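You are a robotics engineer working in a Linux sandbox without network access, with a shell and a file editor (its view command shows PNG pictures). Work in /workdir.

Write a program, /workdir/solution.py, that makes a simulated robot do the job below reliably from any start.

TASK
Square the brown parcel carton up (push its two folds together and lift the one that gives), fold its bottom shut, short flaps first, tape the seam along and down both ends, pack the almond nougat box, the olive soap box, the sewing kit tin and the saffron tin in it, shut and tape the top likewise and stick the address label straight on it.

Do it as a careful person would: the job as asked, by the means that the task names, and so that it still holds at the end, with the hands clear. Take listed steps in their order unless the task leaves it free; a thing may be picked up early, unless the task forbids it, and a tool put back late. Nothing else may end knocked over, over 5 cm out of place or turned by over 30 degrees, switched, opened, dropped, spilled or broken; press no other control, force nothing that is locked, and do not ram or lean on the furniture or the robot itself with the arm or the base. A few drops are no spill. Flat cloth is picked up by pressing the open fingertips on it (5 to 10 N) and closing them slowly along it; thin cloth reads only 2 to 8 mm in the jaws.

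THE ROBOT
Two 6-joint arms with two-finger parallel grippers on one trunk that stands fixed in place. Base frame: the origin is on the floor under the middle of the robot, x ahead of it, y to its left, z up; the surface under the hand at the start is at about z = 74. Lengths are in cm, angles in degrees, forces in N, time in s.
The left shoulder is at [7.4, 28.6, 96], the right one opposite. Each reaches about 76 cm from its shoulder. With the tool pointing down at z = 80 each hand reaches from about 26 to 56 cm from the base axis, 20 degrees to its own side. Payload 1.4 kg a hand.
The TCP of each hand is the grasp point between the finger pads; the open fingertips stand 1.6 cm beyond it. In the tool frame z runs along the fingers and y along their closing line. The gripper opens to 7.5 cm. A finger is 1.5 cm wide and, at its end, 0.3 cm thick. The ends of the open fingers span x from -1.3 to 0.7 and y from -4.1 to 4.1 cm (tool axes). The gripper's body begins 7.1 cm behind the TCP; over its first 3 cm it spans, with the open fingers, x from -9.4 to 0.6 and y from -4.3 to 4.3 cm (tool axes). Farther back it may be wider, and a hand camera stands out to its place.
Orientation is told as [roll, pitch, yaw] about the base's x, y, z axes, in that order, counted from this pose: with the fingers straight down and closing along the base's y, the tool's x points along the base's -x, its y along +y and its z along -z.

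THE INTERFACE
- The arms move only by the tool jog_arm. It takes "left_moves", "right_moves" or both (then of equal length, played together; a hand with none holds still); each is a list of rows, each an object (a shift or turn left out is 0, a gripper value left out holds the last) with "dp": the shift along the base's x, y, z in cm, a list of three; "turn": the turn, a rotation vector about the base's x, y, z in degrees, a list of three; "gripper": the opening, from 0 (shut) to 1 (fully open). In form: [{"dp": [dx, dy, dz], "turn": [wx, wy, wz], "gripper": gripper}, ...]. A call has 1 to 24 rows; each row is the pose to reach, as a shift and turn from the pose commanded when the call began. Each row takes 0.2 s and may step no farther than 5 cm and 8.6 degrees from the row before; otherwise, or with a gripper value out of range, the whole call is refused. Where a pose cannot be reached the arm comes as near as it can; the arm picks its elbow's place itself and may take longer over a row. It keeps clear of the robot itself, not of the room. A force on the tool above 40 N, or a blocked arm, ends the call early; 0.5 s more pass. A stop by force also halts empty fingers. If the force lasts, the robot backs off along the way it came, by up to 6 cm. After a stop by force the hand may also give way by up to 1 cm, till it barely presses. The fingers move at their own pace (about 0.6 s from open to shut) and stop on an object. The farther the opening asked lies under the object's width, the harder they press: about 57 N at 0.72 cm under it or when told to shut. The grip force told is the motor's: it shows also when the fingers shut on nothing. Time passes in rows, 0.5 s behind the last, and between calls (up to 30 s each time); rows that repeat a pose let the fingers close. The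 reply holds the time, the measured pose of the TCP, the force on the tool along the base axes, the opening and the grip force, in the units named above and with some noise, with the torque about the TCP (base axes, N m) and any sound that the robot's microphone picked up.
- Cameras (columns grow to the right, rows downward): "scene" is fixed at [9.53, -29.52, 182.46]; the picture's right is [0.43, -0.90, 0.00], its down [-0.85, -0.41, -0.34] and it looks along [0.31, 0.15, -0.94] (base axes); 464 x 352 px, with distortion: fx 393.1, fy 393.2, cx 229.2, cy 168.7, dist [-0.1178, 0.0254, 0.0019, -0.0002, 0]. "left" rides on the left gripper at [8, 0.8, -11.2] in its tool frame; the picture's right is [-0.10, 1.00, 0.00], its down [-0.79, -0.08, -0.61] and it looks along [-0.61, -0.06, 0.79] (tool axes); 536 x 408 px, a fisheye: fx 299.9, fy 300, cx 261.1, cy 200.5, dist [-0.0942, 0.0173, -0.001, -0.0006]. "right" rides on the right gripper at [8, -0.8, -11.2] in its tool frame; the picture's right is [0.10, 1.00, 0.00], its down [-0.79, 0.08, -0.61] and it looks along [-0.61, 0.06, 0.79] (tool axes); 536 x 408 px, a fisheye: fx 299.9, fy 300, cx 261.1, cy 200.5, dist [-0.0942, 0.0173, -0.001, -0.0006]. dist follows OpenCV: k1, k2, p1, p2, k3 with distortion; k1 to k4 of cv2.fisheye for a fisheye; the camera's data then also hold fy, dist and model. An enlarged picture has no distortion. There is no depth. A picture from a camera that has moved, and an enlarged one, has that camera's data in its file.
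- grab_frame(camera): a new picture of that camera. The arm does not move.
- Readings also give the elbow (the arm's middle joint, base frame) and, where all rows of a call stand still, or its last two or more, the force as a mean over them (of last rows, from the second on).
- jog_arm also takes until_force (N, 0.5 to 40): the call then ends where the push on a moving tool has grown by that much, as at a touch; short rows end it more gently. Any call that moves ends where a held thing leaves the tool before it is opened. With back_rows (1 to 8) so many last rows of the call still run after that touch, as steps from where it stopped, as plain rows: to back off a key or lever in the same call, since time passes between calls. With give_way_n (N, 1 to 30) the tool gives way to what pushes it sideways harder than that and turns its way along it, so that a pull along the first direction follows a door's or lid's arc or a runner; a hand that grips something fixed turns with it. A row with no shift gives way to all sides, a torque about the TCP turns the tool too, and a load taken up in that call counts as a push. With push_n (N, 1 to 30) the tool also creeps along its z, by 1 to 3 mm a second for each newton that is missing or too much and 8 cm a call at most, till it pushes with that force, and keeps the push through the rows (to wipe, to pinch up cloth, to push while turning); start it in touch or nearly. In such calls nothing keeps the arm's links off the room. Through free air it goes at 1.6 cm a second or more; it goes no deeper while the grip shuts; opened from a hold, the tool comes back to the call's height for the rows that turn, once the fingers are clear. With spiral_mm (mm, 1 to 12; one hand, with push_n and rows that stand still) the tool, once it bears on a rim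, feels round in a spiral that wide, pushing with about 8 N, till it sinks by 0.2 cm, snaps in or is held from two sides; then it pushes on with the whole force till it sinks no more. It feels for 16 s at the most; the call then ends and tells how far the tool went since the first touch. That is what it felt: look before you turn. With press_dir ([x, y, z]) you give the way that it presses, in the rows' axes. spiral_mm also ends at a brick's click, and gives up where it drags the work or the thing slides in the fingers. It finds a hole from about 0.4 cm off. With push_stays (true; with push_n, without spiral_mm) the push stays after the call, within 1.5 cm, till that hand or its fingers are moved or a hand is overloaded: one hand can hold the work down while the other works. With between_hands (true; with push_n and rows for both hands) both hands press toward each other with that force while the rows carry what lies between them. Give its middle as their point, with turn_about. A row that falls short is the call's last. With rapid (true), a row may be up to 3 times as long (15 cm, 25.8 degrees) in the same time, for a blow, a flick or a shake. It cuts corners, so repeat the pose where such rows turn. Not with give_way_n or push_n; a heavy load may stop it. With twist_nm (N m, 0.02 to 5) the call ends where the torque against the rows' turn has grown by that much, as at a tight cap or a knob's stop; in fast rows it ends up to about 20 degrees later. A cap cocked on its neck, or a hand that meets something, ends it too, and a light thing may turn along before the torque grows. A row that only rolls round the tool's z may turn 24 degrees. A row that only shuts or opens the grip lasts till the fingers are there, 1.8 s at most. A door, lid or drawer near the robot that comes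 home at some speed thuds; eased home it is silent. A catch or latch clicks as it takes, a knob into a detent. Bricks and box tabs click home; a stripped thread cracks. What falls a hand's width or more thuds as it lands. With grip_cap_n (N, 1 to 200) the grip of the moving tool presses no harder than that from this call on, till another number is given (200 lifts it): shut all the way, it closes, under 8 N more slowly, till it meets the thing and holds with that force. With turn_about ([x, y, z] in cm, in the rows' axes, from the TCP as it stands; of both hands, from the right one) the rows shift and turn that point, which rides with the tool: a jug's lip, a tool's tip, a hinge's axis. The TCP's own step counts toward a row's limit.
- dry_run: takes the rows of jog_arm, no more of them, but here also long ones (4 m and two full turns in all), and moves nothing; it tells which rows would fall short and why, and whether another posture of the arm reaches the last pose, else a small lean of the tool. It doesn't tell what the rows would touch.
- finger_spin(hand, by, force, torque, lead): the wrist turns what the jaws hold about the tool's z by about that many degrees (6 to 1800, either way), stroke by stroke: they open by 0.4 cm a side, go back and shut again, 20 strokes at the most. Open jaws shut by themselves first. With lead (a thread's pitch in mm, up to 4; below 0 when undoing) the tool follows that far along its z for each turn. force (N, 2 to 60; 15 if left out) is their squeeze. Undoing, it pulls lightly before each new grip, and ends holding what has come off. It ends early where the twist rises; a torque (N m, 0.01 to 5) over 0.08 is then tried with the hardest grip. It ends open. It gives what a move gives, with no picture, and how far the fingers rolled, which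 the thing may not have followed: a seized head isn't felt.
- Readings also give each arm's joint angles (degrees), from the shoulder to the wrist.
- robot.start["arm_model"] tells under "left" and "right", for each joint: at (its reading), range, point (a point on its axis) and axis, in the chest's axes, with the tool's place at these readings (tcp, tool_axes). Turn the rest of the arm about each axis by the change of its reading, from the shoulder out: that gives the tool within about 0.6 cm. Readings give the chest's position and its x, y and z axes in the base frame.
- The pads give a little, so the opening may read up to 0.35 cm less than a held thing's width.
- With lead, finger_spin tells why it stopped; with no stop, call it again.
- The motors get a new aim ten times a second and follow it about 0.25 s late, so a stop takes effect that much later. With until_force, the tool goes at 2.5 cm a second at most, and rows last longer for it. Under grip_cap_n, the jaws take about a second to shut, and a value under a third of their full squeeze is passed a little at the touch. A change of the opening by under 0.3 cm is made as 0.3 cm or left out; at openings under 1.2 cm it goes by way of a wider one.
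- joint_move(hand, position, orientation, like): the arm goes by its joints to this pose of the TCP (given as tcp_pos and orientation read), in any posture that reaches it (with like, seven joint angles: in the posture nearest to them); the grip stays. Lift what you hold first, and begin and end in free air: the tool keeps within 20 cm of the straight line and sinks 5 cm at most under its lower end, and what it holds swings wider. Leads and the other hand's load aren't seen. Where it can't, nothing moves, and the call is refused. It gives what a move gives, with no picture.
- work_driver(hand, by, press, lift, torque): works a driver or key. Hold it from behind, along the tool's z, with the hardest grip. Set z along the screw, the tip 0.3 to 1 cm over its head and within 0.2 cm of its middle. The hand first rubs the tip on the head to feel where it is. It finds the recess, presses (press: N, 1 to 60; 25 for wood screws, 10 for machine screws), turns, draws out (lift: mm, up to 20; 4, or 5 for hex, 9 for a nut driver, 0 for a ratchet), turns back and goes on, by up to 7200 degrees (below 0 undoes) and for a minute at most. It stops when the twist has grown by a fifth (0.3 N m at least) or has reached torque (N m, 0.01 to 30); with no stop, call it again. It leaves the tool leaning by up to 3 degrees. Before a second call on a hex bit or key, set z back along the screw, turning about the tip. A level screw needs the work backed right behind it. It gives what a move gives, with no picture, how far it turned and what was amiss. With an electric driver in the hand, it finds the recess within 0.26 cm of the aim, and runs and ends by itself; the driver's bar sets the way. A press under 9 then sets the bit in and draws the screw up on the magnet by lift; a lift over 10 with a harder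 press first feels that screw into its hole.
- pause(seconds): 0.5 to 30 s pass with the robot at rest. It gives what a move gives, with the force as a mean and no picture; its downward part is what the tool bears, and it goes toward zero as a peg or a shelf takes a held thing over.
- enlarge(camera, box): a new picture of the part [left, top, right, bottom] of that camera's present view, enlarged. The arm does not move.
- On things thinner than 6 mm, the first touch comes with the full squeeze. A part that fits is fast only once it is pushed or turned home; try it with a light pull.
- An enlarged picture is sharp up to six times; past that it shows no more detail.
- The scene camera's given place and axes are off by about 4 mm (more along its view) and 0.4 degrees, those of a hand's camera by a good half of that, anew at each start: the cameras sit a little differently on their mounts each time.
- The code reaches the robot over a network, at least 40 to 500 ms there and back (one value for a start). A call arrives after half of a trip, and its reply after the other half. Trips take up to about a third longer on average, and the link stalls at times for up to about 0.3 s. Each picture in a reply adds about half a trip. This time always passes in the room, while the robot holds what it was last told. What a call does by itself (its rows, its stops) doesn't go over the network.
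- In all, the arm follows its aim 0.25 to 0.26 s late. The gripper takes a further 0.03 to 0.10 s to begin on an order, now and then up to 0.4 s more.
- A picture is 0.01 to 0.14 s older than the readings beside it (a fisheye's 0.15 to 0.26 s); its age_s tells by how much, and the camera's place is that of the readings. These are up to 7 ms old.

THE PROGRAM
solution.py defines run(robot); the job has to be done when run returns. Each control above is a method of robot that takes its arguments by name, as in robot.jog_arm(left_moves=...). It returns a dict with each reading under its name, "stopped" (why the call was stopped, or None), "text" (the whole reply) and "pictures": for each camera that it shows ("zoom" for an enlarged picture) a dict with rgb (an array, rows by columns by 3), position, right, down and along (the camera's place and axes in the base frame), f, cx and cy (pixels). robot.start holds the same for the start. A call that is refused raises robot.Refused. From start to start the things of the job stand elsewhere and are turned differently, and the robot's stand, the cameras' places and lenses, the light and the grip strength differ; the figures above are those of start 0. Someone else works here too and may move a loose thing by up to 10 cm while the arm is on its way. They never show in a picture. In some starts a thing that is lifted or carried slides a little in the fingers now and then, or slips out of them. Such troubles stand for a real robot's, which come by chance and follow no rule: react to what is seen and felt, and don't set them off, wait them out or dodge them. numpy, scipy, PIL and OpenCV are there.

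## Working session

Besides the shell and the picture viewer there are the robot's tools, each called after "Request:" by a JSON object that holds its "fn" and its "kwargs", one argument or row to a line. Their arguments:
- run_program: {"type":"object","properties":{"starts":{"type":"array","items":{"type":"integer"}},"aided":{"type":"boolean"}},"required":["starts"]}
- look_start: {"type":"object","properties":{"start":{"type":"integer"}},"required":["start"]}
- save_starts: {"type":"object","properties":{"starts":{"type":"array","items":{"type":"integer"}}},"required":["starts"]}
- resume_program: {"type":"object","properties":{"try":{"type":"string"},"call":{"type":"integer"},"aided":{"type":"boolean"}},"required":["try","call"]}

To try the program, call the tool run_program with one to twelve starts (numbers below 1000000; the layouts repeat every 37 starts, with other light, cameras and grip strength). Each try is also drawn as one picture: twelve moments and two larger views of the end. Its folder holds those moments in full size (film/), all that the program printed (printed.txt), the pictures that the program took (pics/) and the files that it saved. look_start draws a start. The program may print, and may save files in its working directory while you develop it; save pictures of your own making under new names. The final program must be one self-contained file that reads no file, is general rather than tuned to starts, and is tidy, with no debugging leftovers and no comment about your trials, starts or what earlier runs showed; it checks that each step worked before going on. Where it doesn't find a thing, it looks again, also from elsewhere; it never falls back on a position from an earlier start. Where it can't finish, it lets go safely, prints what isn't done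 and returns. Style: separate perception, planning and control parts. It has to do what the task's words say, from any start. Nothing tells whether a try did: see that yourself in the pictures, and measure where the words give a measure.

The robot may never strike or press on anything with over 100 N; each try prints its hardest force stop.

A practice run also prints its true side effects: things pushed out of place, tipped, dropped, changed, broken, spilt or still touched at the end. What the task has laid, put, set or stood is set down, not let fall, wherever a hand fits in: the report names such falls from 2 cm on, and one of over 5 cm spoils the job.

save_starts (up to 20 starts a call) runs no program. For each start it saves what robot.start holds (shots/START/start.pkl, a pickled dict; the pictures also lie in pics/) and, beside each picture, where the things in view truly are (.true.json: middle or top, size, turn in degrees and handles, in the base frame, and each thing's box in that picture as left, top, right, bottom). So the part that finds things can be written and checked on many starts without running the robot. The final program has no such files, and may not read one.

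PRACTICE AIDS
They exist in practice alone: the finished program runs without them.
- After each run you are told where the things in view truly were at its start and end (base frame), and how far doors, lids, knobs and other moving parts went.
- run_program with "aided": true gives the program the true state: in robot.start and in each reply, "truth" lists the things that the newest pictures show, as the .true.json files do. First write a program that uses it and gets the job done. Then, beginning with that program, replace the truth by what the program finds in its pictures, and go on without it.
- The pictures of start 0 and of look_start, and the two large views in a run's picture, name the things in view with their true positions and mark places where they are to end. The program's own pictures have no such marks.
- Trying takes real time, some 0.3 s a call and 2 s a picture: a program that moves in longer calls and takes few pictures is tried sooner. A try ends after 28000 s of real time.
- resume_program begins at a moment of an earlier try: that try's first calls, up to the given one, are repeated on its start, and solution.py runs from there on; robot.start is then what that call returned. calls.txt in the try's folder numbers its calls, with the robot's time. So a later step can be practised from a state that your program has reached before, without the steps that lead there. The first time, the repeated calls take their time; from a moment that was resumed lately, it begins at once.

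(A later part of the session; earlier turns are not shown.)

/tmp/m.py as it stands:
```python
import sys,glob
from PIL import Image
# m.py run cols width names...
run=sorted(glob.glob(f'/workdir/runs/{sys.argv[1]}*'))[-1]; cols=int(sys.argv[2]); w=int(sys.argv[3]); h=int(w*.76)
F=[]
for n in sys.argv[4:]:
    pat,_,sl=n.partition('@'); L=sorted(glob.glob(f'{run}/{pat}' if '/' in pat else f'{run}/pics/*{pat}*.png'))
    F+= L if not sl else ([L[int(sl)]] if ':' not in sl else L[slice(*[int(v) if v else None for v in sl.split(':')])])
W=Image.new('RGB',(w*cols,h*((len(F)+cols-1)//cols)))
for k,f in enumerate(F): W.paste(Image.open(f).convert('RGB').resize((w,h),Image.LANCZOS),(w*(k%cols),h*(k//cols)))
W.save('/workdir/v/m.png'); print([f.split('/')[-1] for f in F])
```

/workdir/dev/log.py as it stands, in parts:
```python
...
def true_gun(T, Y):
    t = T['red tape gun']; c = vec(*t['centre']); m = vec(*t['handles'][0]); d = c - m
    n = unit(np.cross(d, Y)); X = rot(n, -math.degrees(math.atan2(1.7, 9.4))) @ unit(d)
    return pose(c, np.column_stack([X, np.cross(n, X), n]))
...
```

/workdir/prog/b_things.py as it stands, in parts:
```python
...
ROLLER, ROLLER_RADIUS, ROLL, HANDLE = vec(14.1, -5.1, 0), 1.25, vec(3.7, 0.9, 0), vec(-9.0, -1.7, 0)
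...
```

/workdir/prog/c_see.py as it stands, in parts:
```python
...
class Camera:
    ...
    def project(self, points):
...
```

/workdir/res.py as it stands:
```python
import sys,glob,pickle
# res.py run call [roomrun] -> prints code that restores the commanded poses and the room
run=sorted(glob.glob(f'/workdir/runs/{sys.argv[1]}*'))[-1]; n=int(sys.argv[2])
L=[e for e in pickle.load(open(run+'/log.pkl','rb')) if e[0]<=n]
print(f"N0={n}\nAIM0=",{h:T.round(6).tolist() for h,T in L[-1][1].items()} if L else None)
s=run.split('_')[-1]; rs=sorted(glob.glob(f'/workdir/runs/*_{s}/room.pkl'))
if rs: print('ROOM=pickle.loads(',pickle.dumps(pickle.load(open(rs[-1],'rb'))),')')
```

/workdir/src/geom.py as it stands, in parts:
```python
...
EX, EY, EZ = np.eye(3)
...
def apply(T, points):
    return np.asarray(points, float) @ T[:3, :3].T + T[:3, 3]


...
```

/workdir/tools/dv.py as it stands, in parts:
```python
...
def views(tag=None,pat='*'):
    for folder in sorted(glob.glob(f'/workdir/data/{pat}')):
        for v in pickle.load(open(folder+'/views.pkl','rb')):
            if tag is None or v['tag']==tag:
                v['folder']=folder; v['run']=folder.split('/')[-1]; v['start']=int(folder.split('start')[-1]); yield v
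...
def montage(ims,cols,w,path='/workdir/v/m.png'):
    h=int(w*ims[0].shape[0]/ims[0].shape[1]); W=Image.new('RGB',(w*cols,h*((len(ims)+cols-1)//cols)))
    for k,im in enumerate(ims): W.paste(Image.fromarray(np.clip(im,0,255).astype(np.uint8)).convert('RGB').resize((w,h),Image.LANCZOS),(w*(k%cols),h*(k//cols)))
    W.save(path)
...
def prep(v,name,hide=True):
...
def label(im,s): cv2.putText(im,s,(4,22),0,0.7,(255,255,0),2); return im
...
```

```bash
cd /workdir; cat prog/g_job.py
```

```text
# ======================================================================================
# The job, step by step
# ======================================================================================

# --------------------------------------------------------------------------------------
# Squaring up
# --------------------------------------------------------------------------------------

def pop(arms, eyes, place, firmness):
    """Push the folds together, lift the right one and push on till the carton gives. Returns its left fold."""
    room = arms.room
    for attempt in range(3):
        flat = room.poses["flat"]
        offset = plan_fold_hold(room, flat)
        arms.travel(beside_folds(flat, offset, 7), grip=dict.fromkeys(HANDS, 0))
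        if np.less(apart(flat, eyes.flat()), (0.7, 3)).all():
            break
    yaw, left, place = yaw_of(flat[:3, 0]), apply(flat, (offset, FLAT / 2, 0)), place + offset * EX
    clear = left + max(TRUNK_FRONT + 2 - apply(flat, (-WALL / 2 - FLAP, -FLAT / 2, 0))[0], 0) * flat[:3, 0]

    def held(share, force, lift, leans, first=clear):
        turned, at = yaw * (1 - share), first + share * (place - first)
        return squeezing(at, at + FLAT * unit(FLAT * heading(turned - 90) + lift * EZ), force, turned, leans, (2, 2 * (lift == 0)))

    arms.move(together([beside_folds(flat, offset, -0.7)]), step=1.5)
    slope = 14 + 4 * firmness
    for way in ([held(0, 0, 0, (0, 0), left), held(0, 9, 0, (0, 4), left)], [held(0, 9, 0, (0, 8)), held(0, 9, 3, (0, slope))],
                [held(share, 9, 7, (29 * share ** 2, slope)) for share in (0, 0.25, 0.5, 0.75, 1)]):
        arms.move(together(way), step=1.5, turn=4.0)
        if abs(arms.span() - FLAT) > 2.5:
            return None
    widest = arms.span() + 0.06 * 9
    for force, lean in ((14, 6), (18, -4), (21, -12), (24, -15), (27, -18), (30, -18), (33, -18)):
        stop = arms.move(together([held(1, force, 7.5, (29, lean))]), step=1.5, turn=4.0)
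        width = arms.span() + 0.06 * force
        if stop or arms.span() < 36:
            break
        if width < widest - 0.6:
            return place
        widest = max(widest, width)
    return None


def press_over(arms, left, first, seconds):
    """Press the tube's corner well past square and hold it there, since the creases spring back."""
    arms.move({"right": [unfolding(left, angle, 0)["right"] for angle in range(first, 151, 5)]}, step=2)
    arms.wait(seconds)
    back = [unfolding(left, angle, 0)["right"] for angle in range(140, 79, -10)]
    arms.move({"right": back + [shifted(back[-1], (0, -8, 6))]}, step=2)


def square_up(arms, eyes):
    room = arms.room
    start, end = squaring_places(room)
    for attempt in range(4):
        left = pop(arms, eyes, start, attempt)
        if left is not None:
            break
        arms.move({hand: [shifted(arms.at(hand), 5 * EZ)] for hand in HANDS})
        eyes.flat()
    else:
        raise Failure("the flat carton does not give")
    room.take("flat")
    forces = [(28, 18), (33, 10), (40, 6), (50, 4)] + [(angle, 3 if angle < 90 else 1.5) for angle in range(55, 101, 5)]
    arms.move(together([unfolding(left + np.clip((angle - 50) / 45, 0, 1) * (end - start), angle, force)
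                        for angle, force in forces]), step=2)
    left = left + end - start
    off = shifted(arms.aim["left"], (0, 4, 2))
    arms.move({"left": [off, shifted(off, (-2, 5, 8)), pose((34, end[1] + 24, 97), down(0, 0, -20))]}, hold=0)
    press_over(arms, left, 105, 25)
    room.carton = Carton((end[0], end[1] - LONG / 2, 0, 0))
    for attempt in range(3):
        corner = eyes.carton()
        if corner > 90 or attempt == 2:
            break
        left = vec(*room.carton.place[:2], TABLE) + (LONG + SHORT * cosd(corner)) / 2 * EY
        arms.travel({"right": shifted(unfolding(left, corner, 0)["right"], (0, -5, 3))})
        press_over(arms, left, int(corner), 45)
    if not 80 < corner < 105:
        raise Failure("the carton does not stay square")


# --------------------------------------------------------------------------------------
# Moving the carton
# --------------------------------------------------------------------------------------

def carry(arms, place):
    """Pinch the far flap, raise the carton by it if it lies, and stand it at this place."""
    room, lying = arms.room, arms.room.carton.place[3] < 45
    cartons = glide(room.carton, place, 10 if lying else 5)
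    before, *way, after = plan_carry(room, cartons)
    lifted = [arms.bearing("right", shifted(T, 0.8 * EZ), [(1.2 * EZ, carton.T[:3, 3])]) for T, carton in zip(way, cartons)]
    arms.travel({"right": before}, grip={"right": 6.0})
    arms.move({"right": way[:1]}, step=1.5)
    if lying:
        arms.grip("right", 0, 4, hold=6)
        if arms.opening("right") < 0.15:
            arms.grip("right", 6.0)
            arms.move({"right": [before]})
            return
        arms.move({"right": lifted[1:4]}, step=1.2, turn=4.0)
    arms.grip("right", 0, 35, hold=5)
    arms.move({"right": lifted[3 * lying:]}, step=2.0, turn=4.0)
    arms.move({"right": [shifted(way[-1], -0.3 * EZ)]}, step=0.6)
    room.carton = cartons[-1]
    arms.grip("right", 3.5)
    arms.move({"right": [after]})


def stand_at(arms, eyes, place, leeway=1.0):
    for attempt in range(4):
        astray = arms.room.carton.place - place
        if max(np.hypot(*astray[:2]), abs(astray[2]) / 2) < leeway + 0.5 * attempt and astray[3] == 0:
            return
        carry(arms, place - (attempt > 0) * 0.5 * np.clip(astray, -3, 3) * (1, 1, 1, 0))
        eyes.carton()
    if arms.room.carton.place[3] < 45:
        raise Failure("the carton does not stand up")


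def lay_down(arms, eyes):
    """Lift the carton between two fingertips, off its middle, so that it swings over; set it down on its side."""
    room, first = arms.room, arms.room.carton
    last = Carton(first.place * (1, 1, 0.5, 0) + (4, 0, 0, 0), 0, 90)
    last = last.moved(free_place(room, last, 2.5))
    start, end = apply(first.T, (-5.5, 0, 0.5)), apply(last.T, (5.5, 0, -0.5))
    aloft = vec(*end[:2], TABLE + 21)
    hold = plan_end_holds(room, [(start, first), (aloft, last), (end, last)])
    arms.travel(hold(start, first.yaw, 0, 3), grip=dict.fromkeys(HANDS, 0))
    arms.move(together([hold(start, first.yaw, 0), hold(start, first.yaw, 15)]), step=1.2, turn=3, grip_cap_n=200)
    arms.move(together([hold(aloft + 0.7 * (start - aloft) * (1, 1, 0), first.yaw, 15), hold(aloft, last.yaw, 15)]), step=1.2, hold=3)
    arms.move(together([hold(end + 3 * EZ, last.yaw, 15), hold(end, last.yaw, 15)]), step=1.0)
    arms.move(together([hold(end, last.yaw, 0), hold(end, last.yaw, 0, 3)]), step=1.2, turn=3)
    room.carton = last
    eyes.carton()


def slide(arms, eyes, place):
    """Slide the carton, once it is stiff, to this place between two fingertips."""
    room = arms.room
    stations = [(apply(carton.T, (0, 0, 1.5)), carton) for carton in glide(room.carton, place, 5)]
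    hold, way = plan_end_holds(room, stations[::2]), [(middle, carton.yaw) for middle, carton in stations]
    arms.travel(hold(*way[0], 0, 3), grip=dict.fromkeys(HANDS, 0))
    arms.move(together([hold(*way[0], 0)] + [hold(*station, 9) for station in way]), step=1.2, turn=3, hold=2, grip_cap_n=200)
    arms.move(together([hold(*way[-1], 0), hold(*way[-1], 0, 3)]), step=1.2, turn=3)
    room.carton = room.carton.moved(place)
    eyes.carton()


def settle(arms, eyes, leeway):
    """Slide the carton back to the work spot if it has strayed and has less room where it is."""
    room = arms.room
    spot, spares = work_spot(room, room.carton.lower), Workplace(room, room.carton.lower).spares
    for attempt in range(2):
        astray = room.carton.place - spot
        cramped = min(spares(room.carton.place)) < min(*spares(spot), 1.0) - leeway / 2
        if max(np.hypot(*astray[:2]), abs(astray[2]) / 2.5) < (1 + attempt / 2) * leeway * (1 if cramped else 2.5):
            return
        slide(arms, eyes, spot)


def turn_parcel(arms, eyes):
    """Slide the parcel round till its seam runs across."""
    room = arms.room
    for attempt in range(2):
        if abs(room.carton.yaw) > 12:
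            slide(arms, eyes, free_place(room, room.carton.moved(room.carton.place * (1, 1, 0, 1)), 4) + (0, 0, 5, 0))


# --------------------------------------------------------------------------------------
# Folding
# --------------------------------------------------------------------------------------

SHORT_FLAPS, LONG_FLAPS = dict(left="left", right="right"), dict(left="near", right="far")
OUTSIDE, TWISTED, SPRING_BACK = -27, 50, 0.6


class Folding:
    """Bends two opposite flaps in, one with each hand."""

    def __init__(self, arms, sides, last):
        self.arms, self.sides, self.carton = arms, sides, arms.room.carton
        self.rests = {hand: self.carton.upper[side] or -5 for hand, side in sides.items()}
        first = OUTSIDE + max(0, min(self.rests.values()))
        self.styles = plan_creasing(arms.room, sides, first, last)
        arms.travel({hand: self.bending(hand, first) for hand in HANDS}, grip=dict.fromkeys(HANDS, 0))

    def bending(self, hand, angle):
        side = self.sides[hand]
        return creasing(self.carton, hand, side, self.styles[hand], angle, crease_force(side, angle, self.rests[hand]))

    def backed(self, hand, angle):
        """Commands with which one hand bends its flap and the other takes that push up, low on its own."""
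        backer = other(hand)
        push = crease_force(self.sides[hand], angle, self.rests[hand]) * cosd(angle)
        stands = self.rests[backer] + 1.5 * push
        return {hand: self.bending(hand, angle),
                backer: creasing(self.carton, backer, self.sides[backer], self.styles[backer], stands, push / cosd(stands), True)}

    def break_creases(self):
        for hand in HANDS[::-1]:
            angles = [angle for angle in (-18, -5, 4, 12, 20, 30, 40, 50, 60) if angle > self.rests[hand] - 16]
            self.arms.move(together([self.backed(hand, angle) for angle in angles]), step=1.2, turn=4.0)
            self.rests[hand] = 30
            self.arms.move(together([self.backed(hand, angle) for angle in (45, 30, 20)]), step=1.5, turn=4.0, hold=0)

    def bend(self, first, last, hands=HANDS):
        self.arms.move({hand: [self.bending(hand, angle) for angle in range(first, last + 1, 10)] for hand in hands},
                       step=1.2, turn=4.0)
        self.carton.upper.update({self.sides[hand]: last for hand in hands})

    def let_go(self, rest, hands=HANDS):
        self.rests.update(dict.fromkeys(hands, rest))
        ways = {hand: [self.bending(hand, angle) for angle in range(self.carton.upper[self.sides[hand]] - 10, rest - 26, -10)]
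                for hand in hands}
        self.arms.move({hand: way + [shifted(way[-1], 3 * EZ)] for hand, way in ways.items()}, step=2.5)
        self.carton.upper.update({self.sides[hand]: rest for hand in hands})


def fold_long_flaps(arms, eyes):
    settle(arms, eyes, 1.5)
    folding = Folding(arms, LONG_FLAPS, 100)
    folding.bend(20, 100)
    arms.wait(8)
    folding.let_go(53)
    eyes.carton()
    settle(arms, eyes, 1.0)


def twist_in(arms, hand, side, last):
    """Pinch a flap and turn it in till its crease has given. Unlike a push, that neither shifts nor flattens the carton."""
    carton, torque = arms.room.carton, 2.25 * (LONG + SHORT - SIDES[side][1])
    grip = plan_twisting(arms.room, hand, side, last, arms.body(other(hand)).at(arms.at(other(hand))))
    arms.travel({hand: twisting(carton, hand, side, grip, 0, off=6)}, grip={hand: 4.0})
    arms.move({hand: [twisting(carton, hand, side, grip, 0)]}, step=1.5)
    arms.grip(hand, 0, 200, hold=4)
    arms.move({hand: [twisting(carton, hand, side, grip, angle, torque) for angle in np.linspace(10, last, 5)]}, step=1.2, turn=4.0, hold=8)
    carton.upper[side] = round(SPRING_BACK * last)
    arms.move({hand: [twisting(carton, hand, side, grip, carton.upper[side])]}, step=1.2, turn=4.0)
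    arms.grip(hand, 2.5)
    arms.move({hand: [twisting(carton, hand, side, grip, carton.upper[side], off=6)]})


def start_short_flaps(arms, eyes):
    for side in ("right", "left"):
        twist_in(arms, "left", side, 45)
        eyes.carton()
    settle(arms, eyes, 1.5)
    folding = Folding(arms, SHORT_FLAPS, 140)
    folding.break_creases()
    return folding


def fold_bottom(arms, eyes):
    stand_at(arms, eyes, work_spot(arms.room, 0), 2.5)
    folding = start_short_flaps(arms, eyes)
    folding.bend(20, 140)
    arms.wait(8)
    folding.let_go(95)
    for side in ("far", "near"):
        eyes.carton()
        twist_in(arms, "right", side, TWISTED)
    eyes.carton()
    fold_long_flaps(arms, eyes)


def fold_top(arms, eyes):
    """The goods keep the left short flap from being folded over, so a finger holds it under the long ones."""
    room = arms.room
    eyes.carton()
    folding = start_short_flaps(arms, eyes)
    folding.bend(20, 110)
    folding.bend(120, 140, ["right"])
    arms.wait(10)
    folding.let_go(95, ["right"])
    style = plan_holding(room, TWISTED)
    for side in ("far", "near"):
        arms.move({"left": [holding(room.carton, style, 7)]}, step=1.2, turn=4.0)
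        eyes.carton("right")
        twist_in(arms, "right", side, TWISTED)
    free = shifted(holding(room.carton, style), 2 * EZ)
    arms.move({"left": [free, shifted(free, 4 * EZ + 3 * room.carton.outward("left"))]}, step=2)
    room.carton.upper["left"] = 90
    eyes.carton()
    fold_long_flaps(arms, eyes)


# --------------------------------------------------------------------------------------
# Taping
# --------------------------------------------------------------------------------------

def hover(arms, eyes, hand, name, plan, opening):
    """Bring a hand over a thing and look at it from there, till the thing is where it was thought to be."""
    for attempt in range(4):
        expected, (above, at) = arms.room.poses[name], plan()
        arms.travel({hand: above}, grip={hand: opening})
        distance, angle = apart(expected, eyes.close_look(hand, name))
        if distance < 1.5 and angle < 8:
            correction = arms.room.poses[name] @ inv(expected)
            return correction @ above, correction @ at
    raise Failure(f"the {name} does not stay in sight")


def take_gun(arms, eyes):
    """Take the gun lightly by the end of its handle, let it swing down as the hand tips up, and clamp it."""
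    room = arms.room

    def plan():
        return [at_handle(apply(room.poses["gun"], (-10.0, HANDLE[1], up)), yaw_of(room.poses["gun"][:3, 0])) for up in (7, 0)]

    arms.park("right")
    above, at = hover(arms, eyes, "left", "gun", plan, 5.5)
    arms.move({"left": [above, at]}, step=2, hold=2)
    arms.grip("left", 0, 15, hold=5)
    yaw, (x, y, _) = yaw_of(room.take("gun")[:3, 0]), at[:3, 3]
    way = [at_handle(vec(x + share * (54 - x), y, z), yaw, lean, force) for share, z, lean, force in
           ((0, 82, 0, 2), (0.1, 91, 10, 2), (0.3, 99, 30, 3), (0.5, 106, 55, 4), (0.8, 111, 90, 4), (1, 116, 118, 4))]
    arms.move({"left": way[:3]}, step=1.5, turn=4)
    arms.move({"left": way[3:]}, step=1.5, turn=4, hold=3)
    arms.grip("left", 0, 200, hold=3)
    if not arms.holds("left", HANDLE_WIDTH):
        raise Failure("the tape gun is not in the hand")
    arms.held["left"] = placed(inv(UPRIGHT_GRIP), GUN_BODY)
    arms.weight["left"] = GUN_WEIGHT, apply(inv(UPRIGHT_GRIP), GUN_MIDDLE)


def return_gun(arms, home):
    """Let the gun swing part of the way back in the fingers, stand its nose on the table and lay it down."""
    yaw, nose = yaw_of(home[:3, 0]), apply(home, (15.3, 0, -GUN_HEIGHT / 2))
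    handle = apply(home, (-11.5, HANDLE[1], 0))

    def hanging(x, z, lean):
        return at_handle(vec(x, handle[1], z), yaw, lean, GUN_WEIGHT)

    def lowering(tilt, lean, force, up=0.0):
        return at_handle(apply(turn_about(nose, home[:3, 1], tilt), handle) + up * EZ, yaw, lean, force)

    arms.travel({"left": pose((52, handle[1], 114), down(yaw, 105))})
    arms.held["left"] = arms.weight["left"] = None
    arms.grip("left", 0, 15, hold=3)
    arms.move({"left": [hanging(48, 108, 60), hanging(45, 106, 28)]}, step=1.5, turn=4, hold=2)
    arms.grip("left", 0, 200, hold=3)
    arms.move({"left": [lowering(66, 70, 6, 5), lowering(66, 70, 1)]}, step=1.5, turn=4, hold=2)
    arms.move({"left": [lowering(55, 60, -1), lowering(45, 40, -1)]}, step=1.5, turn=4, grip={"left": 0}, grip_cap_n=18)
    arms.move({"left": [lowering(tilt, lean, 0) for tilt, lean in ((35, 22), (25, 8), (12, 0), (0, 0))]}, step=1.5, turn=4, hold=2)
    arms.grip("left", 5.5)
    arms.move({"left": [at_handle(handle + 8 * EZ, yaw)]})
    arms.room.put("gun", home)


class Taping:
    """Runs the gun in the left hand along the seam while the right hand holds the carton."""

    def __init__(self, arms, eyes):
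        self.arms, self.eyes, self.carton = arms, eyes, arms.room.carton
        self.grip, self.aside = UPRIGHT_GRIP, 0.0
        self.across, self.ahead = self.carton.T[:3, 0], -self.carton.T[:3, 1]

    def astray(self, station):
        """From where the roller should be to where it is, by the arm's readings."""
        return apply(self.arms.at("left") @ inv(self.grip), ROLLER) - apply(seam_station(self.carton, *station)[0], ROLLER)

    def roll(self, stations, **options):
        way = [shifted(rolling(self.carton, self.grip, *station), self.aside * self.across) for station in stations]
        self.arms.move({"left": way}, **{"step": 1.0, "turn": 4.0, "hold": 0, **options})
        return self.astray(stations[-1])

    def lay(self, stations, **options):
        """Roll on, steering back to the seam."""
        astray = self.roll(stations, **options)
        if np.linalg.norm(astray) > 3.5:
            raise Failure("the tape gun has left the seam")
        self.aside -= 0.7 * astray @ self.across
        return astray

    def line_up(self, station, bias=0.0):
        for attempt in range(3):
            beside = self.roll([station], step=1.5, hold=1) @ self.across - bias
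            if abs(beside) < 0.25:
                break
            self.aside -= beside

    def sight(self):
        """Learn from the cameras how the gun truly hangs from the hand."""
        self.grip = self.eyes.sight_gun(self.grip)

    def feel(self, station, outward, give):
        """Learn the same from a face that the roller bears on. The arm gives way somewhat more than it reads."""
        error = np.clip(self.astray(station) @ outward + give, -1.5, 1.5)
        self.grip = inv(shifted(self.arms.at("left") @ inv(self.grip), -error * outward)) @ self.arms.at("left")

    def first_wall(self):
        for station in (OVER_FIRST, ABOVE_FIRST):
            self.roll([station], step=2.5, hold=2)
            self.sight()
        self.line_up(BEFORE_FIRST, 0.3)
        self.roll([ON_FIRST], hold=1)
        self.feel(ON_FIRST, -self.ahead, 0.7)
        self.lay(UP_FIRST_WALL[:1])

    def mount_top(self):
        """Come over the corner and set the roller down just beyond it."""
        way = UP_FIRST_WALL[1:]
        for attempt in range(3):
            along, *rest = ONTO_TOP
            aim = along = along + 0.8 * attempt
            for _ in range(3):
                short = along - aim - self.roll(way + [(aim, *rest, 0, 1.6)], hold=1) @ self.ahead
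                aim, way = aim + short, []
                if abs(short) < 0.4:
                    break
            if self.roll([(aim - short, *rest, 6)], hold=1)[2] > -1.8:
                return
            way = [ABOVE_FIRST]
        raise Failure("the roller does not get onto the carton")

    def last_wall(self):
        self.feel(SECOND_HALF[-1], EZ, 0.35)
        self.roll(OFF_TOP)
        self.line_up(BEFORE_LAST)
        self.lay(DOWN_LAST_WALL)
        self.roll(CUT, step=2)

    def run(self):
        arms, carton = self.arms, self.carton
        arms.travel({"left": seam_station(carton, *OVER_FIRST)[0] @ self.grip})
        seam, edge = plan_taping(arms.room, carton.shut(), self.grip)
        arms.travel({"right": seam_hold(carton, *seam, 0, 8.5)}, grip={"right": 7.5})
        arms.move({"right": [seam_hold(carton, *seam, force, off) for force, off in ((0, 5), (8, 3.5), (12, 0))]}, step=1.2)
        arms.room.carton = carton.shut()
        self.first_wall()
        self.mount_top()
        self.lay([MIDWAY])
        self.feel(MIDWAY, EZ, 0.35)
        arms.move({"right": [seam_hold(carton, *seam, 0, 0), seam_hold(carton, *seam, 0, 3)]}, step=2, hold=0)
        arms.move({"right": [edge_hold(carton, *edge, force, off) for force, off in ((0, 3), (0, 0), (12, 0))]}, step=2, grip={"right": 0})
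        for station in SECOND_HALF:
            beside = apply(arms.at("left") @ (inv(self.eyes.sight_gun(self.grip)) - inv(self.grip)), ROLLER) @ self.across
            self.grip = inv(shifted(arms.at("left") @ inv(self.grip), beside * self.across)) @ arms.at("left")
            self.lay([station])
        self.last_wall()
        self.roll([(-8, 0, ON_TOP, -8, 0, 7)], step=3)
        arms.move({"right": [edge_hold(carton, *edge, 0, 4)]})
        arms.park("right")


def tape_seam(arms, eyes):
    take_gun(arms, eyes)
    Taping(arms, eyes).run()
    return_gun(arms, arms.room.homes["gun"])
    eyes.carton()
    eyes.tape()


# --------------------------------------------------------------------------------------
# Packing and labelling
# --------------------------------------------------------------------------------------

def turn_over(arms, eyes):
    lay_down(arms, eyes)
    stand_at(arms, eyes, work_spot(arms.room, 90), 6)
    settle(arms, eyes, 1.0)


def pack(arms, eyes, name):
    room, (width, length, _) = arms.room, GOODS[name]
    above, at = hover(arms, eyes, "right", name, lambda: plan_fetching(room, name), 7.5)
    arms.move({"right": [above, at]}, step=1.5, hold=2)
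    arms.grip("right", 0, 14, hold=5)
    if not arms.holds("right", width):
        raise Failure(f"the {name} is not in the hand")
    arms.held["right"] = placed(inv(at) @ room.take(name), np.array([(0, y, 0, width / 2) for y in (1 - length / 2, 0, length / 2 - 1)]))
    arms.move({"right": [above]}, step=1.5)
    stow = stowing(room.carton, *SLOTS[name])
    arms.travel({"right": stow[0]})
    arms.move({"right": stow[1:]}, step=1.5, hold=2)
    arms.grip("right", width + 1.1)
    arms.held["right"] = None
    arms.move({"right": stow[-2::-1]}, step=2)


def stick_label(arms, eyes):
    room = arms.room
    turn_parcel(arms, eyes)
    arms.travel({"left": plan_viewing(room, "left", room.poses["label"][:3, 3], 22)}, grip={"left": 4.5})
    label = eyes.close_look("left", "label")
    grip, tilt, (side, *lay) = plan_labelling(room)
    pinch = shifted(label_grip(label, *grip, *tilt), 0.9 * EZ)
    arms.travel({"left": shifted(pinch, -4 * label[:3, 0])})
    arms.move({"left": [pinch]}, step=1, hold=2)
    arms.grip("left", 0, 200, hold=4)
    arms.move({"left": [shifted(pinch, up * EZ - back * label[:3, 0]) for up, back in ((1.5, 1), (5, 1), (11, 0))]}, step=0.8)
    place = label_place(room.carton, side)
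    arms.travel({"left": laying(place, *grip, *lay, 10)})
    place = eyes.aim_label(place)
    R = plan_smoothing(room, place, arms.body("left").at(laying(place, *grip, *lay, 1.2)))
    arms.travel({"right": smoothing(place, R, 9, 0, 0, 6)}, grip={"right": 0})
    arms.move({"left": [laying(place, *grip, *lay, height) for height in (10, 7, 5.5, 4, 2.5, 1.2)]}, step=0.5, hold=2)
    arms.move({"right": [smoothing(place, R, 3.5, 0, *press) for press in ((0, 3), (0, 0), (6, 0))]}, step=1.5)
    arms.grip("left", 0.9)
    arms.move({"left": [shifted(arms.aim["left"], up * EZ - back * place[:3, 0]) for up, back in ((0, 4), (5, 7))]}, step=0.7)
    arms.park("left")
    spots = [(0, 0), (-4.2, 0), (-4.2, 2.6), (0, 2.6), (4.2, 2.6), (4.2, -2.6), (0, -2.6), (-4.2, -2.6)]
    arms.move({"right": [smoothing(place, R, 3.5, 0, 0, 2)] + [
        smoothing(place, R, *spot, *press) for spot in spots for press in ((0, 2), (0, 0), (6, 0), (6, 0), (0, 0), (0, 2))]}, step=1.5)
    arms.park()


STEPS = [("look the table over", lambda arms, eyes: eyes.survey()), ("square the carton up", square_up),
         ("fold the bottom shut", fold_bottom), ("tape the bottom", tape_seam), ("turn the carton over", turn_over),
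         *[(f"pack the {name}", lambda arms, eyes, name=name: pack(arms, eyes, name)) for name in GOODS],
         ("fold the top shut", fold_top), ("tape the top", tape_seam), ("stick the label on", stick_label)]
```

```bash
cd /workdir; cat tools/dv.py; cat /tmp/c.py /tmp/cr.py; cat /tmp/s.py; ls data; ls prog/bounds | head
```

```text
# recorded views
exec(open('/workdir/tools/lib.py').read())
from PIL import Image
_FILES={}
def cam_of(folder,n,name):
    if folder not in _FILES:
        N=[int(l.split()[0]) for l in open(folder+'/calls.txt') if l.split()[3] in ('grab_frame','enlarge')]
        F=sorted((f[:-4] for f in glob.glob(folder+'/pics/*.png') if '/000_' not in f),key=lambda f:int(f.split('/')[-1].split('_')[0]))
        assert len(N)==len(F),(folder,len(N),len(F)); _FILES[folder]=dict(zip(N,F))
    f=_FILES[folder][n]; assert f.endswith(name)
    d=json.load(open(f+'.json')); d['rgb']=np.array(Image.open(f+'.png').convert('RGB')); return Camera(d)
def views(tag=None,pat='*'):
    for folder in sorted(glob.glob(f'/workdir/data/{pat}')):
        for v in pickle.load(open(folder+'/views.pkl','rb')):
            if tag is None or v['tag']==tag:
                v['folder']=folder; v['run']=folder.split('/')[-1]; v['start']=int(folder.split('start')[-1]); yield v
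def cams(v): return {name:cam_of(v['folder'],n,name) for n,name in v['pics']}
def montage(ims,cols,w,path='/workdir/v/m.png'):
    h=int(w*ims[0].shape[0]/ims[0].shape[1]); W=Image.new('RGB',(w*cols,h*((len(ims)+cols-1)//cols)))
    for k,im in enumerate(ims): W.paste(Image.fromarray(np.clip(im,0,255).astype(np.uint8)).convert('RGB').resize((w,h),Image.LANCZOS),(w*(k%cols),h*(k//cols)))
    W.save(path)
def room_of(s):
    r=Room(); r.things,r.poses,r.near_edge,r.homes=dict(s['things']),dict(s['poses']),s['near_edge'],dict(s.get('homes',{}))
    r.carton=None if s['carton'] is None else Carton(*s['carton']); return r
src=open('/workdir/dev/log.py').read()
exec(src[src.index('def true_carton'):src.index('def rollrep')])
def scatter(d,title,xr=(-1.2,2),yr=(-1.6,1.2),S=360):
    im=np.full((S,S,3),255,np.uint8); px=lambda x,y:(int((x-xr[0])/(xr[1]-xr[0])*S),int(S-(y-yr[0])/(yr[1]-yr[0])*S))
    for g in np.arange(-3,3,0.5):
        c=(0,0,0) if g==0 else (210,210,210); cv2.line(im,px(g,-9),px(g,9),c); cv2.line(im,px(-9,g),px(9,g),c)
    col=cv2.applyColorMap((np.clip((d[:,2]+2)/3,0,1)*255).astype(np.uint8)[None],cv2.COLORMAP_JET)[0][:,::-1]
    for p,c in zip(d,col): cv2.circle(im,px(p[0],p[1]),1,c.tolist(),-1)
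    cv2.putText(im,title,(5,18),0,0.6,(0,0,0),1); cv2.rectangle(im,(0,0),(S-1,S-1),(0,0,0)); return im
_G={}
def prep(v,name,hide=True):
    C=cams(v); cam=C[name]; key=(v['run'],'scene' if name=='zoom' else name)
    if key not in _G:
        first=next(w for w in views(None,v['run']) if any(n==key[1] for _,n in w['pics'])); _G[key]=grey_of(cams(first)[key[1]])
    cam.grey=_G[key]
    if hide:
        for h in HANDS: cam.hide(limbs(h,v['at'][h],v['opening'][h])[:3 if h==name else 9])
        cam.hide(TRUNK)
    return cam
def overlay(cam,faces,col=(0,255,255),im=None):
    im=(255*(cam.rgb/255.)**0.7*(1-0.5*cam.hidden[...,None])).astype(np.uint8) if im is None else im
    for f in faces:
        P=np.vstack([np.linspace(a,b,8) for a,b in zip(f,np.roll(f,-1,0))]); cv2.polylines(im,[cv2.convexHull(np.round(cam.project(P)*16).astype(np.int32))],True,col,1,cv2.LINE_AA,4)
    return im
def label(im,s): cv2.putText(im,s,(4,22),0,0.7,(255,255,0),2); return im
def rect(T,sx,sy,z=0): return apply(T,np.c_[CORNERS*(sx/2,sy/2),np.full(4,z)])
exec(open('/workdir/tools/dv.py').read())
import time
OUT=[]
for pat in sys.argv[1:]:
  for v in views('carton',pat):
    room=room_of(v['room']); cam=prep(v,'zoom'); t=time.time()
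    c,corner,q=find_carton([cam],room.carton)
    place,w,up,low,tilt,dz=true_carton(v['truth'],room.carton)
    OUT.append(dict(run=v['run'],n=v['n'],phase=v['phase'].split('/')[0],d=(c.place-place)[:3],corner=(corner,w),up={k:(c.upper[k],up.get(k),room.carton.upper[k]) for k in SIDES},q=q,t=time.time()-t,
      im=label(overlay(cam,carton_faces(vec(*c.place[:3],corner,*c.upper.values()),c.place[3],c.lower)),f"{v['start']} {v['n']} {q:.2f}")))
pickle.dump(OUT,open(f'/tmp/c_{len(sys.argv)}.pkl','wb'))
exec(open('/workdir/tools/dv.py').read())
O=[o for f in glob.glob('/tmp/c_*.pkl') for o in pickle.load(open(f,'rb'))]; bad=[]
for run in sorted({o['run'] for o in O}):
    L=[o for o in O if o['run']==run]; d=np.array([o['d'] for o in L]); m=np.median(d,0)
    print(run[4:],'bias',m,'mad',np.median(np.abs(d-m),0),'q %.2f t %.1f'%(np.median([o['q'] for o in L]),np.mean([o['t'] for o in L])))
    for o in L:
        e=o['d']-m; fl={k[0]:(int(a),b,int(c)) for k,(a,b,c) in o['up'].items() if b is not None and abs(a-b)>12}
        if np.hypot(*e[:2])>0.6 or abs(e[2])>2 or fl or abs(o['corner'][0]-o['corner'][1])>4:
            bad.append(o['im'])
            if run[9:] not in sys.argv[1:]: print('   ',o['n'],o['phase'][:10],e.round(1),'c%.0f/%.0f'%o['corner'],fl,'q%.2f'%o['q'])
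            else: bad.pop()
montage(bad[:24],6,310)
exec(open('/workdir/tools/dv.py').read())
OUT=[]
for s in sorted(int(d) for d in os.listdir('shots'))[int(sys.argv[1])::2]:
    S=start_of(s); cam=Camera(S['pictures']['scene']); cam.grey=grey_of(cam); T=truth(s)
    for h in HANDS: cam.hide(limbs(h,pose(S[h+'_tcp_pos'],Rotation.from_euler("xyz",S[h+"_orientation"],degrees=True).as_matrix()@TOOL_DOWN),7.5))
    cam.hide(TRUNK); r={}; faces=[]
    for name in ('gun','label','flat',*GOODS):
        near,reach=((level(50,27,0,0),(20,16)) if name=='gun' else (level(48,r['gun'][3][1,3]+16,0,0),(20,7)) if name=='label' else (level(42,-8,0,0),(16,20)) if name=='flat' else (level(46,-35,0,0),(28,28)))
        P,vis,q=fit_thing(cam,name,seek_thing(cam,name,near,reach))
        try: true=true_pose(T,name); e=np.r_[(P-true)[:2,3],wrap(yaw_of(P[:3,0])-yaw_of(true[:3,0]),180)]; tv=fit_thing(cam,name,true)[1]
        except KeyError: e=np.full(3,np.nan); tv=0
        r[name]=(e,vis,q,P,tv); faces+=list(apply(P,LOOKS[name][0]))
    b=find_bounds(cam,r['gun'][3][1,3]); faces+=[np.array([(b[0],-60,74),(b[0],40,74)]),np.array([(b[1],b[2],74),(b[1],b[2]-40,74)])]
    OUT.append(dict(s=s,r=r,b=b,tb=bounds(s),im=label(overlay(cam,faces),str(s))))
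pickle.dump(OUT,open(f'/tmp/s_{sys.argv[1]}.pkl','wb'))
133_start2
133_start22
133_start31
133_start33
133_start35
133_start36
133_start41
133_start44
133_start47
133_start53
133_start54
133_start9
b0.pkl
b1.pkl
b11.pkl
b12.pkl
b13.pkl
b14.pkl
b16.pkl
b17.pkl
b18.pkl
b19.pkl
```

```bash
cd /workdir; cat tools/res.py tools/lg.py tools/m.py tools/ed.py; cat /tmp/a.py
```

```text
import sys,glob,pickle,zlib,base64
# res.py run_start step -> code that resumes there
run=sorted(glob.glob(f'/workdir/runs/{sys.argv[1]}'+('' if 'start' in sys.argv[1] else '*')))[-1]; S=pickle.load(open(run+'/snaps.pkl','rb'))[int(sys.argv[2])]
print('import pickle,zlib,base64\nRESUME=pickle.loads(zlib.decompress(base64.b64decode(%r)))'%base64.b64encode(zlib.compress(pickle.dumps(S))))
print(run.split('/')[-1],'call',S['n'],file=sys.stderr)
import sys,glob,re
# lg.py run step_first step_last [regex to keep] [regex to drop]
run=sorted(glob.glob(f'/workdir/runs/{sys.argv[1]}'+('' if 'start' in sys.argv[1] else '*')))
for r in run:
    print('####',r.split('/')[-1]); step=-1
    for l in open(r+'/log.txt'):
        m=re.match(r'== (\d+)',l)
        if m: step=int(m.group(1)); continue
        if not int(sys.argv[2])<=step<=int(sys.argv[3]): continue
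        if len(sys.argv)>4 and not re.search(sys.argv[4],l): continue
        if len(sys.argv)>5 and re.search(sys.argv[5],l): continue
        l=l.strip().replace("'",'').replace('left: ','L').replace('right: ','R').replace('near: ','N').replace('far: ','F').replace('/carton box','').replace('corner','c').replace(' tilt 90','').replace(' 90. ]',']').replace(', ',',')
        l=re.sub(r' +',' ',l).replace('[ ','[').replace(' ]',']'); l=re.sub(r' dz -?0\.[0-3]','',l); l=re.sub(r'(\d\.\d)\d',r'\1',l); l=re.sub(r'(\d)\.(?=[ \]])',r'\1',l).replace(' 90]',']')
        print(step,l[:150])
import sys,glob
from PIL import Image
# m.py run cols width names...
run=sorted(glob.glob(f'/workdir/runs/{sys.argv[1]}'+('' if 'start' in sys.argv[1] else '*')))[-1]; cols=int(sys.argv[2]); w=int(sys.argv[3]); h=int(w*.76)
F=[]
for n in sys.argv[4:]:
    pat,_,sl=n.partition('@'); L=sorted(glob.glob(f'{run}/{pat}' if '/' in pat else f'{run}/pics/*{pat}*.png'))
    F+= L if not sl else ([L[int(sl)]] if ':' not in sl else L[slice(*[int(v) if v else None for v in sl.split(':')])])
W=Image.new('RGB',(w*cols,h*((len(F)+cols-1)//cols)))
for k,f in enumerate(F): W.paste(Image.open(f).convert('RGB').resize((w,h),Image.LANCZOS),(w*(k%cols),h*(k//cols)))
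W.save('/workdir/v/m.png'); print([f.split('/')[-1] for f in F])
def sub(f,a,b):
    f='/workdir/prog/'+f+'.py'
    s=open(f).read(); assert s.count(a)==1,(f,a,s.count(a)); open(f,'w').write(s.replace(a,b))
def between(f,a,b,new):
    f='/workdir/prog/'+f+'.py'
    s=open(f).read(); assert s.count(a)==1,(f,a,s.count(a)); i=s.index(a); j=s.index(b,i+1) if b else len(s); open(f,'w').write(s[:i]+new+s[j:])
exec(open('/workdir/tools/dv.py').read())
ims=[]; R={}
for v in views():
    if v['tag'] not in('flat','close'): continue
    name=v.get('name','flat'); cam=prep(v,v['hand']); room=room_of(v['room'])
    try: true=true_pose(v['truth'],name)
    except KeyError: continue
    near=room.poses[name]; p=vec(0,0,0)
    if name not in GOODS and abs(yaw_of(near[:3,0]))>48 or v['start']==41 and v['n']>10: continue
    if name=='flat':
        p=vec(apply(inv(true),v['at'][v['hand']][:3,3])[0],-MIRROR[v['hand']]*FLAT/2,0); T,vis,q=fit_thing(cam,name,true,p)
    else:
        if name=='gun': name='handle'; p=vec(-10,-1.7,0)
        T,vis,q=fit_thing(cam,name,seek_thing(cam,name,near,(12,12),0.3))
    e=np.r_[(apply(T,p)-apply(true,p))[:2],wrap(yaw_of(T[:3,0])-yaw_of(true[:3,0]),180)]
    if name=='flat': e[:2]=0,(apply(T,p)-apply(true,p))@true[:3,1]
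    R.setdefault(name+v['hand'][0]*(name=='flat'),[]).append('%d:%.1f,%.1f,%.0f q%.1f'%(v['start'],*e,q))
    if np.hypot(*e[:2])>1.1 or q<0.3: ims.append(label(overlay(cam,apply(T,LOOKS[name][0])),f"{v['start']} {v['n']} {q:.2f}"))
for k,r in R.items(): print(k,' | '.join(r))
montage(ims[:12],6,310)
```

```bash
cd /workdir; export OMP_NUM_THREADS=1 OPENBLAS_NUM_THREADS=1; cat > /tmp/g0.py <<'E'
exec(open('/workdir/tools/dv.py').read())
V=list(views('gun')); print(len(V), {r:sum(v['run']==r for v in V) for r in sorted({v['run'] for v in V})})
ims=[]
for run in sys.argv[1:]:
    L=[v for v in V if v['start']==int(run)][:5]
    for name in ('zoom','right'):
      for v in L:
        cam=prep(v,name,False); im=(255*(cam.rgb/255.)**0.7).astype(np.uint8)
        if 'red tape gun' in v['truth']:
            G=true_gun(v['truth'],v['at']['left'][:3,1]); u=cam.project(apply(G,[ROLLER+EZ*2.4,ROLLER-EZ*2.4]))
            cv2.line(im,*[tuple(np.round(p).astype(int)) for p in u],(0,255,255),1)
        ims.append(label(cv2.resize(im,(400,304)),f"{v['start']} {v['n']}"))
montage(ims,5,380)
E
python3 /tmp/g0.py 44 35
```

```text
66 {'133_start2': 5, '133_start22': 5, '133_start31': 2, '133_start33': 5, '133_start35': 10, '133_start36': 2, '133_start44': 10, '133_start47': 10, '133_start53': 5, '133_start54': 2, '133_start9': 10}
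```

View /workdir/v/m.png

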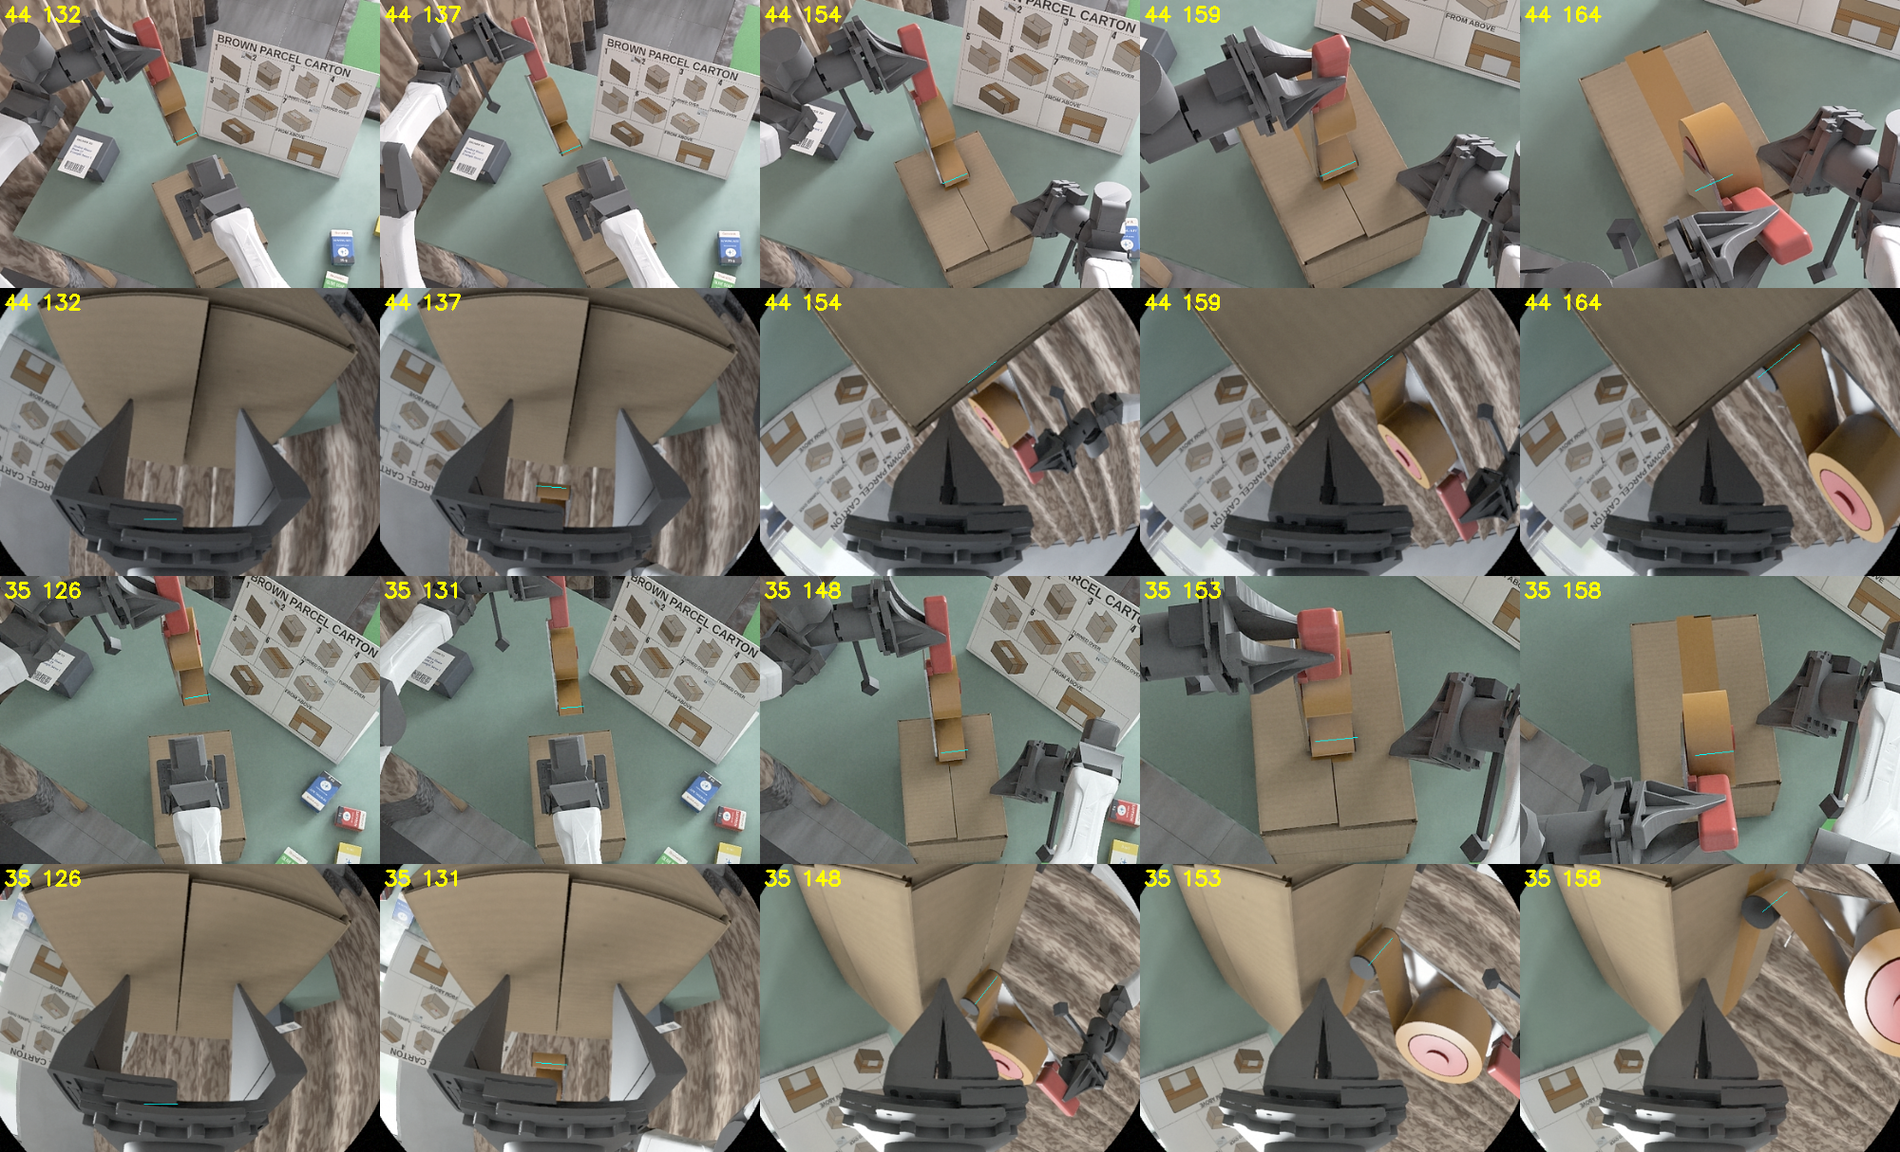

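```bash
cd /workdir; export OMP_NUM_THREADS=1 OPENBLAS_NUM_THREADS=1; sed -i "s/for name in ('zoom','right')/for name in ('zoom',)/" /tmp/g0.py; python3 /tmp/g0.py 2 9 33 47 22
```

```text
66 {'133_start2': 5, '133_start22': 5, '133_start31': 2, '133_start33': 5, '133_start35': 10, '133_start36': 2, '133_start44': 10, '133_start47': 10, '133_start53': 5, '133_start54': 2, '133_start9': 10}
```

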